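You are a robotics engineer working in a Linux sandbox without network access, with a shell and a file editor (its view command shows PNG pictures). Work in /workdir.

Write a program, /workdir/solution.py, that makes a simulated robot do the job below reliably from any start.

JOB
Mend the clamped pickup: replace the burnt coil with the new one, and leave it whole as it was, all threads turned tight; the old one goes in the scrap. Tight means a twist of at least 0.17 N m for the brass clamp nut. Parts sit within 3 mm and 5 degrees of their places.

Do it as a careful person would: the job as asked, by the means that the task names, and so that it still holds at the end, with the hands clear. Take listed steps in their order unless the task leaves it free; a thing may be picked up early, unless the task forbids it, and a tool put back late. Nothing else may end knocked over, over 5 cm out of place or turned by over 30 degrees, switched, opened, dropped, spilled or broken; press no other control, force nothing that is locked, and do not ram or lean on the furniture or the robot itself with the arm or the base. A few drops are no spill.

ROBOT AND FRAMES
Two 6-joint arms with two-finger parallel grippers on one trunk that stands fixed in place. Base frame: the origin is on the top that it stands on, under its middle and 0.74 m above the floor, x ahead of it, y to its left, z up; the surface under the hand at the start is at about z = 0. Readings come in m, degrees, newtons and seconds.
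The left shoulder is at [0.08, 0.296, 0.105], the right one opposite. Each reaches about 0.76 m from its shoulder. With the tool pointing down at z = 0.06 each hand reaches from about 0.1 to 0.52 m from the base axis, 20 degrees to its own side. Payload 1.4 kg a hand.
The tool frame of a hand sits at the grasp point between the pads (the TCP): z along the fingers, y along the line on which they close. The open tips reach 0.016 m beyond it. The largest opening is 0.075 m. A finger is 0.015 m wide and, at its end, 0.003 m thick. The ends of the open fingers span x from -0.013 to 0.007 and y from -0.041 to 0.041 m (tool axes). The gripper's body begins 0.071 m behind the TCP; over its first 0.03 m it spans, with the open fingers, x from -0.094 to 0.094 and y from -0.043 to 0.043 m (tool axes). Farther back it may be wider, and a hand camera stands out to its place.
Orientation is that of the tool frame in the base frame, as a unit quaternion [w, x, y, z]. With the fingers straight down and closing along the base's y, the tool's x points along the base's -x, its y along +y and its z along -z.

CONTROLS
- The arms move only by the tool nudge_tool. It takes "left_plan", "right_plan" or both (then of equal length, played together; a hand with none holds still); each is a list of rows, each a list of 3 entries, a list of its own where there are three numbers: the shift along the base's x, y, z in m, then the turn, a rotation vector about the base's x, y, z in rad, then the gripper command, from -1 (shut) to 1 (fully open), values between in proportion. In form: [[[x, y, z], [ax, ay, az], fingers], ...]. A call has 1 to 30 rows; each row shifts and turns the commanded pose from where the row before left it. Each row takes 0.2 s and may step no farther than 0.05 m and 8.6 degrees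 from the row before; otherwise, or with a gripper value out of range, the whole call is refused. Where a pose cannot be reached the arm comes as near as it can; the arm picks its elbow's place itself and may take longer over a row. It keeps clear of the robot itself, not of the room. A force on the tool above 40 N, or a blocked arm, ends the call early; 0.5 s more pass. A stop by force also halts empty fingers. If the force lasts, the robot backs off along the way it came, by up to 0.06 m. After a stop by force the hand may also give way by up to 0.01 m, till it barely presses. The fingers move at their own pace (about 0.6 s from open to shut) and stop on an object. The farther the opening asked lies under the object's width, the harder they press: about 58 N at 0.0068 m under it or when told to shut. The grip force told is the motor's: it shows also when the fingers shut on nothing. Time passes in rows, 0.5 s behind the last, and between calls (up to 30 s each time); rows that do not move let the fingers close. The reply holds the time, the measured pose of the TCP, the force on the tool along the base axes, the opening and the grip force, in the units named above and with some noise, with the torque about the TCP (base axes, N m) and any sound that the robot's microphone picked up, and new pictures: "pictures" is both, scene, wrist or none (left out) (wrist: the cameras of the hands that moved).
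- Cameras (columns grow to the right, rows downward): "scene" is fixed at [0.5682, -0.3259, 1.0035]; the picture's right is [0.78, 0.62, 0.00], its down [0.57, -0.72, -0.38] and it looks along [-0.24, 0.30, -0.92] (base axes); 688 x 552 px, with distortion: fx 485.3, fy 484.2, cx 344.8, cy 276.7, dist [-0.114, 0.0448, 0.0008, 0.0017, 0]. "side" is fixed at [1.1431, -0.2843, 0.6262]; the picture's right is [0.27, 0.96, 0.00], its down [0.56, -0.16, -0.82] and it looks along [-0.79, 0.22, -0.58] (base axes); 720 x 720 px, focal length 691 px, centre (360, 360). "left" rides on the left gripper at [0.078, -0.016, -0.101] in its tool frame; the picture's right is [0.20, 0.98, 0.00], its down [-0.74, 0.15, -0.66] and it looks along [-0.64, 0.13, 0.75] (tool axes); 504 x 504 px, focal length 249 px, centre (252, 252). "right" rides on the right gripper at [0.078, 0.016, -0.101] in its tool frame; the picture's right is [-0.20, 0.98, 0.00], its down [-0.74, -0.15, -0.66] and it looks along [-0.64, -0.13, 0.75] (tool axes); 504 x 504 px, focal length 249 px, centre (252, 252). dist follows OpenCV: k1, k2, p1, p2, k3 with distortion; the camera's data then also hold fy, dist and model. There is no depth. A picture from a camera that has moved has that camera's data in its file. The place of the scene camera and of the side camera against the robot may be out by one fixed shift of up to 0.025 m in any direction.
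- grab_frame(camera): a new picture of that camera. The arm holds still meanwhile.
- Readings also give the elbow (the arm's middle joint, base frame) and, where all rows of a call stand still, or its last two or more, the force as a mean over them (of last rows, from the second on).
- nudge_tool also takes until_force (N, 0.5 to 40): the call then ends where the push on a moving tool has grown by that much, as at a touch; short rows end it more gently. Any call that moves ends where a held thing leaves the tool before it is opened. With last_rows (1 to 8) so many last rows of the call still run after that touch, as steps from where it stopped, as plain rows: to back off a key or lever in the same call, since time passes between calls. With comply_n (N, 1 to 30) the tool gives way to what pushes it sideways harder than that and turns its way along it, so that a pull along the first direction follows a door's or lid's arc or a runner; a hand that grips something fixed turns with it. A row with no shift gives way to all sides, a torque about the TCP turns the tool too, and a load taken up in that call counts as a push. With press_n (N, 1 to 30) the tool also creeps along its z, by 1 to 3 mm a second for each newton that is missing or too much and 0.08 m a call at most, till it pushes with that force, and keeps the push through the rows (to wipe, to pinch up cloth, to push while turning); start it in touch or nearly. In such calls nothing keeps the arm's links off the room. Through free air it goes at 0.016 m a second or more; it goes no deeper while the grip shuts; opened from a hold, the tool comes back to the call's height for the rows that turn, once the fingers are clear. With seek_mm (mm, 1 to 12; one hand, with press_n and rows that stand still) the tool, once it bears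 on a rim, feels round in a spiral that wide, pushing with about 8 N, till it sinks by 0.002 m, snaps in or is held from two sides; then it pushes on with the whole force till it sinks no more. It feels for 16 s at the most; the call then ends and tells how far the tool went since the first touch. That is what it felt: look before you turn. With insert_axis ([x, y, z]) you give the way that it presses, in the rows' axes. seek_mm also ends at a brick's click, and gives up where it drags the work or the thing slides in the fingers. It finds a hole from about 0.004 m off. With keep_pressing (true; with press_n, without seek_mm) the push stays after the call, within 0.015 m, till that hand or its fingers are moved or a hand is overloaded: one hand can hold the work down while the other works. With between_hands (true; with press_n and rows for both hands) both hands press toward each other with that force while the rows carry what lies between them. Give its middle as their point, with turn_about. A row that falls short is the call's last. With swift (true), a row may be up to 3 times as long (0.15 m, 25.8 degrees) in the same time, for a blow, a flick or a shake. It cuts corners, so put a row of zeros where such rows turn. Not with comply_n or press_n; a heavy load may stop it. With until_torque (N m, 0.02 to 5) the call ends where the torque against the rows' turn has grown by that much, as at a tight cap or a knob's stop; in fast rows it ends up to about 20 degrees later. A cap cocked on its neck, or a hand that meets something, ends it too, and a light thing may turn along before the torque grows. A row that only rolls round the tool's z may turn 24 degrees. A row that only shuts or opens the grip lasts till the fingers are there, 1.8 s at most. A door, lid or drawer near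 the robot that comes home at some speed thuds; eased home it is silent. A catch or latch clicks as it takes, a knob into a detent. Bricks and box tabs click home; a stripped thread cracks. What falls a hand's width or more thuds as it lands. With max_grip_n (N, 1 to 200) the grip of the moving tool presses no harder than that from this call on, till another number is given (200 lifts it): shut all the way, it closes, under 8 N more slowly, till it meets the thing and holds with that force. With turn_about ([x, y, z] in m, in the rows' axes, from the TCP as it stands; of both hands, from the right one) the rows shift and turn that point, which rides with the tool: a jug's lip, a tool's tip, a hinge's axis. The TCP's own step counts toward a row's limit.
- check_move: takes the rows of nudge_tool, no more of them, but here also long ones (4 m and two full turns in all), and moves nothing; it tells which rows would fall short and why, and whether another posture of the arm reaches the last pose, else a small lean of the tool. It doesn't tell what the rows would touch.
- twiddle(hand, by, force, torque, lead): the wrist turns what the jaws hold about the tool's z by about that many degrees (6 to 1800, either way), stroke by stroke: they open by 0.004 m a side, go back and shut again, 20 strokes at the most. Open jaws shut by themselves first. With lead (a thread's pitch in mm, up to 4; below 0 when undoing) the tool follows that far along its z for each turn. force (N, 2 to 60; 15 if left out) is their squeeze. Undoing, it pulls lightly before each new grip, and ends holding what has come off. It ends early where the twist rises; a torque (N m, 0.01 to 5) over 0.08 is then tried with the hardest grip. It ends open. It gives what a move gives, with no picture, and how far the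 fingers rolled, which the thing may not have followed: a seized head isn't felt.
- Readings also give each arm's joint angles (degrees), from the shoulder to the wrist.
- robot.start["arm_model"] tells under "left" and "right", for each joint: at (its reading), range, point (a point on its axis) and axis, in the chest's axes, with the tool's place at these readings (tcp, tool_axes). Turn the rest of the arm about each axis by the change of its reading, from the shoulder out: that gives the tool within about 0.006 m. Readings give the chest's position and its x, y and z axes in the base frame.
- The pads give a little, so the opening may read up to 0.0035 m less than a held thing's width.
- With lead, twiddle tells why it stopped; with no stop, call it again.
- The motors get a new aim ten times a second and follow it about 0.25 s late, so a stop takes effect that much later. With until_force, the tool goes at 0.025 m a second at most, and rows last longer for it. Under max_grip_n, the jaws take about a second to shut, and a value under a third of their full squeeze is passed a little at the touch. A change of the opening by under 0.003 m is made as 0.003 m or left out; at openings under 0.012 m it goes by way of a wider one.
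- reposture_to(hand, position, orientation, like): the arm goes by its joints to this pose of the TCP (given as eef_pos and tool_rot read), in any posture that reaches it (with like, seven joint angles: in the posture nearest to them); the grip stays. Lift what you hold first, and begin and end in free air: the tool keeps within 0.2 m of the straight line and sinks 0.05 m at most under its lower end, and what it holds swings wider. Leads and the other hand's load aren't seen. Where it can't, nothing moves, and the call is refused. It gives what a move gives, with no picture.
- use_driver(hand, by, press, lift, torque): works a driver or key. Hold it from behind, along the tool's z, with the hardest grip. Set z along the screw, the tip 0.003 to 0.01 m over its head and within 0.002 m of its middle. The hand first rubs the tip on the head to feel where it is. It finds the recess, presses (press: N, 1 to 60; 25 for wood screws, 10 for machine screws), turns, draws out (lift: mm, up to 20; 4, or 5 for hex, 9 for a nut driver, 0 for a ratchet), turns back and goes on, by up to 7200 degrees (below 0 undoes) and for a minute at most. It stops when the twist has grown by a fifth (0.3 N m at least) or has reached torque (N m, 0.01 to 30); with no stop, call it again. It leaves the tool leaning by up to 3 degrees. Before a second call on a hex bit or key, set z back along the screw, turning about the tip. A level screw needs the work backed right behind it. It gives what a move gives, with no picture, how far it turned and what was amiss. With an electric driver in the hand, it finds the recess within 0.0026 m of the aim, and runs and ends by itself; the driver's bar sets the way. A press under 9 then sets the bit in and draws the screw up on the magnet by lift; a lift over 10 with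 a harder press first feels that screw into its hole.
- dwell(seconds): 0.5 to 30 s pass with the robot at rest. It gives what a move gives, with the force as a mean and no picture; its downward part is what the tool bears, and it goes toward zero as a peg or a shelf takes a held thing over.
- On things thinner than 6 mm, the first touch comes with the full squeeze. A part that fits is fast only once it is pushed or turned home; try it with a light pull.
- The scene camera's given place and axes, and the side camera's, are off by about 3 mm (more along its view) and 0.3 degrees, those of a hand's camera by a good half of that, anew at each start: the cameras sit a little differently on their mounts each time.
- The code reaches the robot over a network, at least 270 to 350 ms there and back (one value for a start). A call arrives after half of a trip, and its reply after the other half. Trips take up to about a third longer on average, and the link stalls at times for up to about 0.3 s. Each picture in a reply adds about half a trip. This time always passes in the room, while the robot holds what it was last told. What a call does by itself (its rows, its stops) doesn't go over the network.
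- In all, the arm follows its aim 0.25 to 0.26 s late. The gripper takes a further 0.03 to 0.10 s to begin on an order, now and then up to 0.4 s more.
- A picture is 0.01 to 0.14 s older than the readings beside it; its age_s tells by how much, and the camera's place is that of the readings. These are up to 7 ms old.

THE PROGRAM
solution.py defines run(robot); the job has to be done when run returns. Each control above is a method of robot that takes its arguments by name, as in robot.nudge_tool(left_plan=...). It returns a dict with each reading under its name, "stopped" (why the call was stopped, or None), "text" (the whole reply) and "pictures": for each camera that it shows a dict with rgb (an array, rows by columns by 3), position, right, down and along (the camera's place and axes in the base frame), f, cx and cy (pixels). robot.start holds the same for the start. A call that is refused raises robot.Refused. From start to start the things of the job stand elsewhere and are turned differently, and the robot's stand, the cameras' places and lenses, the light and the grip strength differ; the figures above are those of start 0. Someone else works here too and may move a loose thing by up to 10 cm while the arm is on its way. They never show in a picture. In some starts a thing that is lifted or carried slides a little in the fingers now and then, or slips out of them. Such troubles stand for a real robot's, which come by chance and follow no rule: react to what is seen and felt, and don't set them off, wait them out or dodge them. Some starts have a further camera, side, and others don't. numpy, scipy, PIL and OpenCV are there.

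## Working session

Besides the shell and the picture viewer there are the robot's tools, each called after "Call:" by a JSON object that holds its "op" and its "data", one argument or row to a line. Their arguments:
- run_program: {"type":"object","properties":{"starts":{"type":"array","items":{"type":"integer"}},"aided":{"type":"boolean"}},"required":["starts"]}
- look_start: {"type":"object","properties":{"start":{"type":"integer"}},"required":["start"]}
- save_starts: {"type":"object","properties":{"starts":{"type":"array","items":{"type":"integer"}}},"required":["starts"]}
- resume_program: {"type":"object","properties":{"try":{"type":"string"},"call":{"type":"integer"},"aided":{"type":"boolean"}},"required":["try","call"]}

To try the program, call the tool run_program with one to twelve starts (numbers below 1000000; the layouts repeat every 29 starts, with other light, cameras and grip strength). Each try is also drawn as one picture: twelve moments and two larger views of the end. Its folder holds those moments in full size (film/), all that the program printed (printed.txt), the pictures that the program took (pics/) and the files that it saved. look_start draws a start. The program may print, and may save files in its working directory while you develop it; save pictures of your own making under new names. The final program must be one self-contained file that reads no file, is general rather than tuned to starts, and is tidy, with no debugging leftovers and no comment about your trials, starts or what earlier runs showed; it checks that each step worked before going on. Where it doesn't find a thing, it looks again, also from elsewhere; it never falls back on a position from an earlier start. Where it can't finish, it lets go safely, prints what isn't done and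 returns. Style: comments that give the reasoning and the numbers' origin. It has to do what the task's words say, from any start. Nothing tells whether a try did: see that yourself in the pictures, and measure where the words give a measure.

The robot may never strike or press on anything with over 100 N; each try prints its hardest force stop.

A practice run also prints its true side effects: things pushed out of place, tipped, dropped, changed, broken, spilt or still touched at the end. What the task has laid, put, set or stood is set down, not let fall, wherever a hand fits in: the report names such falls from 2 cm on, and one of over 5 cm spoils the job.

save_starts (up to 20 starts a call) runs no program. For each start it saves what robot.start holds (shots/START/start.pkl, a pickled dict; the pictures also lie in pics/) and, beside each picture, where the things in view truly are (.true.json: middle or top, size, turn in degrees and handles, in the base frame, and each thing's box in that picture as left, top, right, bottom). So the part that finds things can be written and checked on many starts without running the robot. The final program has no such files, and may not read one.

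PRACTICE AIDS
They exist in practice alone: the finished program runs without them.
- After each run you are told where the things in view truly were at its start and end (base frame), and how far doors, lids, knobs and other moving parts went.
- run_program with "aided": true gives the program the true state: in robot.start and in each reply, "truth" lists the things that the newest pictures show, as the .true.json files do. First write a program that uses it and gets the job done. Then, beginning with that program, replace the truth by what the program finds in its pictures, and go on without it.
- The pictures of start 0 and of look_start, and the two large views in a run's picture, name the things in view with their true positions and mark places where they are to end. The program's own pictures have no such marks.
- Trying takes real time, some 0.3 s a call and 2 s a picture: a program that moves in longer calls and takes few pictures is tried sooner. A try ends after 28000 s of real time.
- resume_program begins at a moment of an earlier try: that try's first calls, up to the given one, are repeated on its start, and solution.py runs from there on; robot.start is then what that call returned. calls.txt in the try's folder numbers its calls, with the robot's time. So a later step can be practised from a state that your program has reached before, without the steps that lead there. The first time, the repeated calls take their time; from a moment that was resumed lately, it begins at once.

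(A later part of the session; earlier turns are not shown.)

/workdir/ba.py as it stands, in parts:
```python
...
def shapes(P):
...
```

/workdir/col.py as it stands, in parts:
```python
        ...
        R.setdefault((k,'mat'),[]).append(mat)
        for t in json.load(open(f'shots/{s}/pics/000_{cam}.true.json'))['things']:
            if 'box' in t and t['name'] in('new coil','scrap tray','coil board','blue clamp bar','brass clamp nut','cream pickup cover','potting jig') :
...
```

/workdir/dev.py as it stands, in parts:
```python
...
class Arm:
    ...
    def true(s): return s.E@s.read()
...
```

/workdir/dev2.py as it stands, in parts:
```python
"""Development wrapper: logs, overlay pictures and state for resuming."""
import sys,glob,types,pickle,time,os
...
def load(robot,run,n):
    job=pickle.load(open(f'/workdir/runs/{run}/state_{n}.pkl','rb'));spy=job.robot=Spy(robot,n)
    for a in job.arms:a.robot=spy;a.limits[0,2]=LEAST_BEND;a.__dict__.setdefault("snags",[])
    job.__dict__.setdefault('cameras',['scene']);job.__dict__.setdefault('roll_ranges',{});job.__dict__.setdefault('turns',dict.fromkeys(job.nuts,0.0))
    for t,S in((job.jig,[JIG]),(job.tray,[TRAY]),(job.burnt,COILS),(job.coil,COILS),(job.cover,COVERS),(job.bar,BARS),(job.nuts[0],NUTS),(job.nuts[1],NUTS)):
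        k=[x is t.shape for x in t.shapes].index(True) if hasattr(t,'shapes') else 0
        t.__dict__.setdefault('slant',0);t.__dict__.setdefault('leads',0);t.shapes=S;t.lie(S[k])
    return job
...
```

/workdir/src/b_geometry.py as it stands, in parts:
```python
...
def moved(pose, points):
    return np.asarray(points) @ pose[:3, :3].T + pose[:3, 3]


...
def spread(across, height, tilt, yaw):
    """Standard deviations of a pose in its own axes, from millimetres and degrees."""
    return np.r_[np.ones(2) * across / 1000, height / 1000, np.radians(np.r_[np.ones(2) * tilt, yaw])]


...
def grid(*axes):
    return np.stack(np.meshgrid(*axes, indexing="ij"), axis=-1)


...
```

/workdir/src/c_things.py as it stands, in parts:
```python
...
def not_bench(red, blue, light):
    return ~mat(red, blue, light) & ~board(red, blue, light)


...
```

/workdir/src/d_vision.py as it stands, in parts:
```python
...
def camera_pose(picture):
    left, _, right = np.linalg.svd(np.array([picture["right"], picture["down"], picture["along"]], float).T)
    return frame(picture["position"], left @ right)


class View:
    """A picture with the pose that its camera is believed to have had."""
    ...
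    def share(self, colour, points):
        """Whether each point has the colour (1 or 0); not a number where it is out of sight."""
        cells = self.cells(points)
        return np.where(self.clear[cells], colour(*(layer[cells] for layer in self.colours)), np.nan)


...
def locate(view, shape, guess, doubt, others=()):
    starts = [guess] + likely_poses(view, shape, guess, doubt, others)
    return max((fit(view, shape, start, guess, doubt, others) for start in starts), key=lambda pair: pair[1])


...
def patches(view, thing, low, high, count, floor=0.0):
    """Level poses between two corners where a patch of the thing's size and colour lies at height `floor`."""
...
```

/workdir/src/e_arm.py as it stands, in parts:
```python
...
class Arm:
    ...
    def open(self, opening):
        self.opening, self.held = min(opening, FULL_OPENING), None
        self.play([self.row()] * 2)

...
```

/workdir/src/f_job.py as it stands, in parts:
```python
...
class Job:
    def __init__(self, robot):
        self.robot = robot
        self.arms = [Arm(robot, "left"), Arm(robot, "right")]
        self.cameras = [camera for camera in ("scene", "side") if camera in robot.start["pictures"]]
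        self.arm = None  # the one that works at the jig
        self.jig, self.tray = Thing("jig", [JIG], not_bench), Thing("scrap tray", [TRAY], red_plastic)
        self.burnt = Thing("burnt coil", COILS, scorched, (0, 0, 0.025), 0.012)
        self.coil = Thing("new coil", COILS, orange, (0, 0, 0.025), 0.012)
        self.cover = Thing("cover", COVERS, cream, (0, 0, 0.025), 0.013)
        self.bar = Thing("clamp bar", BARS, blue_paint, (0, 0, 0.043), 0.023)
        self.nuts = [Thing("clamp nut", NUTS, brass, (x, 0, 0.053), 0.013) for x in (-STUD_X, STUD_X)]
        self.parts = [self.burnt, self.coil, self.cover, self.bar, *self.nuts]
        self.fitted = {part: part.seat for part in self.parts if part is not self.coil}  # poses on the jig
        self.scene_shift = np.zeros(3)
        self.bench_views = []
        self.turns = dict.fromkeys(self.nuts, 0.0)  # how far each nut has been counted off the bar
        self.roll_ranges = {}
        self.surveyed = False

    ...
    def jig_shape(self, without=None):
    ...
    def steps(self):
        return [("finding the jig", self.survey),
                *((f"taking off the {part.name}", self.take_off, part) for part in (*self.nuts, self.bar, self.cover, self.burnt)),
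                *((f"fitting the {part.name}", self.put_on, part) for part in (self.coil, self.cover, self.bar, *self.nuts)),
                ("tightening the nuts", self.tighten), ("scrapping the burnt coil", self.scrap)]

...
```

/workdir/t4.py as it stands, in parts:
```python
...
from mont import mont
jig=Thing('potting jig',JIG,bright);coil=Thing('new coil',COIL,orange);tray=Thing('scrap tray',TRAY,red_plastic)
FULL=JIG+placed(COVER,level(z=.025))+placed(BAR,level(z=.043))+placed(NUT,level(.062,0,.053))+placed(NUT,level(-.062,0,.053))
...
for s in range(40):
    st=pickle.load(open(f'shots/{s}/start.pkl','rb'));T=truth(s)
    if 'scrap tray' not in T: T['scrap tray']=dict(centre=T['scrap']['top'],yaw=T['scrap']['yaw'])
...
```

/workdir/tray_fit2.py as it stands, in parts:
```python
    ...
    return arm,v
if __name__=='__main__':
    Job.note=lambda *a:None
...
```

View /workdir/m_leaf.png

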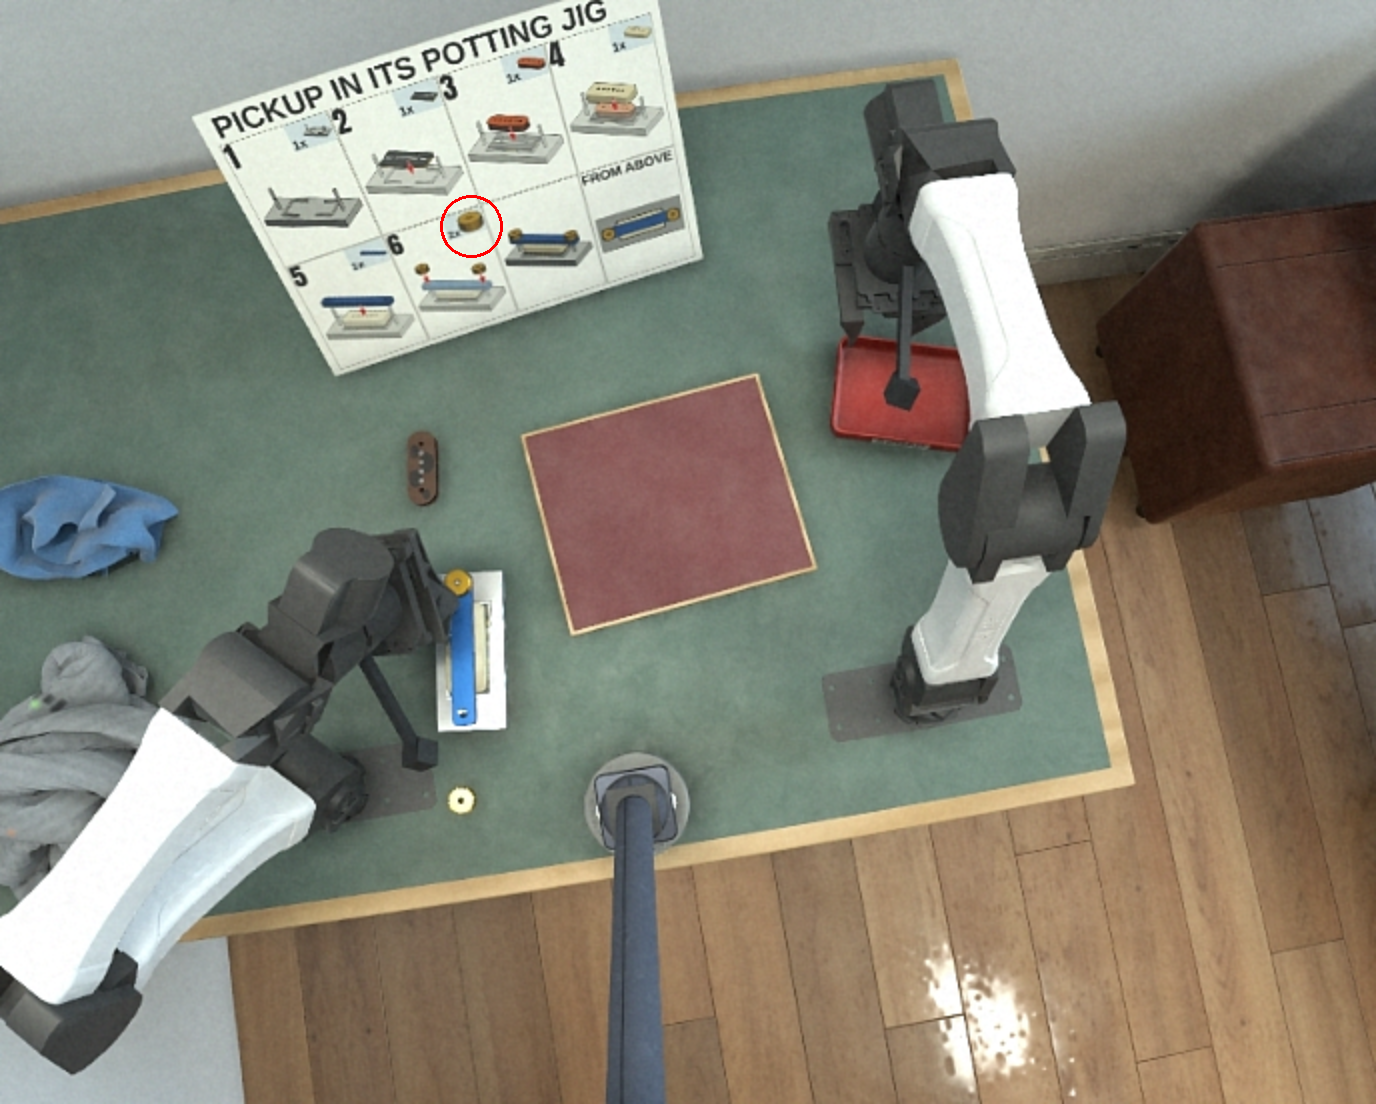

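```bash
cd /workdir && ls shots | tr '\n' ' '; cat > papertest.py <<'E'
import sys,json;sys.path.insert(0,'/workdir')
from dev2 import *
from multiprocessing import Pool
Job.note=lambda *a:None
def paper(red,blue,light): return not_bench(red,blue,light)&(light>1.1)
def ring(view,thing,pose,col):
    b=thing.shape[0]
    P=grid(steps(thing.length/2+0.024,0.004),steps(thing.width/2+0.024,0.004),0).reshape(-1,3)
    P=P[(abs(P[:,:2])-[thing.length/2,thing.width/2]).max(axis=1)>0.008]
    s=view.share(col,moved(pose,P));return np.nansum(s)/max(1,np.isfinite(s).sum())
def one(s):
    class R: start=pickle.load(open(f'shots/{s}/start.pkl','rb'))
    job=Job(R);out=[]
    for cam in job.cameras:
        pic=R.start['pictures'][cam];view=View(pic,camera_pose(pic))
        T=json.load(open(f'shots/{s}/pics/000_{cam}.true.json'));T=T if isinstance(T,list) else T['things']
        T={t['name']:t for t in T}
        for thing,name in ((job.jig,'potting jig'),(job.tray,'scrap tray'),(job.coil,'new coil'),(job.burnt,None),(job.cover,None),(job.bar,None),(job.nuts[0],None)):
            for shape in thing.shapes:
                thing.lie(shape)
                for pose,merit in patches(view,thing,(0,-0.6),(0.95,0.6),5):
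                    if merit>0.3:
                        pose,match=locate(view,job.jig_shape() if thing is job.jig else shape,pose,spread(6,1,0.5,4))
                        if merit+match>1.05:
                            near=min(((norm(np.array(t.get('centre',t.get('top',[9,9])))[:2]-pose[:2,3]),n) for n,t in T.items()))
                            out.append(f"{s} {cam} {thing.name} {thing.shapes.index(shape)} {merit+match:.2f} paper {ring(view,thing,pose,paper):.2f} foreign {ring(view,thing,pose,not_bench):.2f} near {near[1]} {near[0]:.2f} {'TRUE' if name in T and norm(np.array(T[name]['centre'])[:2]-pose[:2,3])<0.04 else 'false'}")
            thing.lie(thing.shapes[0])
    return out
if __name__=='__main__':
    S=sorted(int(x) for x in os.listdir('shots'))
    with Pool(4) as p:
        for o in p.imap(one,S): print(*o,sep='\n',flush=True)
E
nproc; head -c 600 shots/0/pics/000_scene.true.json; OMP_NUM_THREADS=1 OPENBLAS_NUM_THREADS=1 timeout 560 python3 papertest.py > papertest.txt; wc -l papertest.txt
```

```text
0 1 10 11 12 13 14 15 16 17 18 19 2 20 21 22 23 24 241 25 26 27 28 29 3 30 31 32 33 34 35 36 37 38 39 4 5 6 7 8 9 2
{"time_s": 0.0, "things": [{"name": "potting jig", "centre": [0.134, -0.131, 0.033], "size": [0.16, 0.07, 0.066], "yaw": -43.0, "tilt": 0, "foot_top_z": [0.0, 0.066], "box": [228, 233, 266, 307]}, {"name": "magnet plate", "centre": [0.134, -0.131, 0.028], "size": [0.09, 0.04, 0.02], "yaw": -43.0, "tilt": 0, "foot_top_z": [0.018, 0.037], "box": [237, 248, 256, 287]}, {"name": "new coil", "centre": [0.553, -0.064, 0.016], "size": [0.079, 0.03, 0.013], "yaw": 44.0, "tilt": 0, "foot_top_z": [0.009, 0.022], "box": [401, 354, 440, 372]}, {"name": "cream pickup cover", "centre": [0.134, -0.131, 0.0342566 papertest.txt
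```

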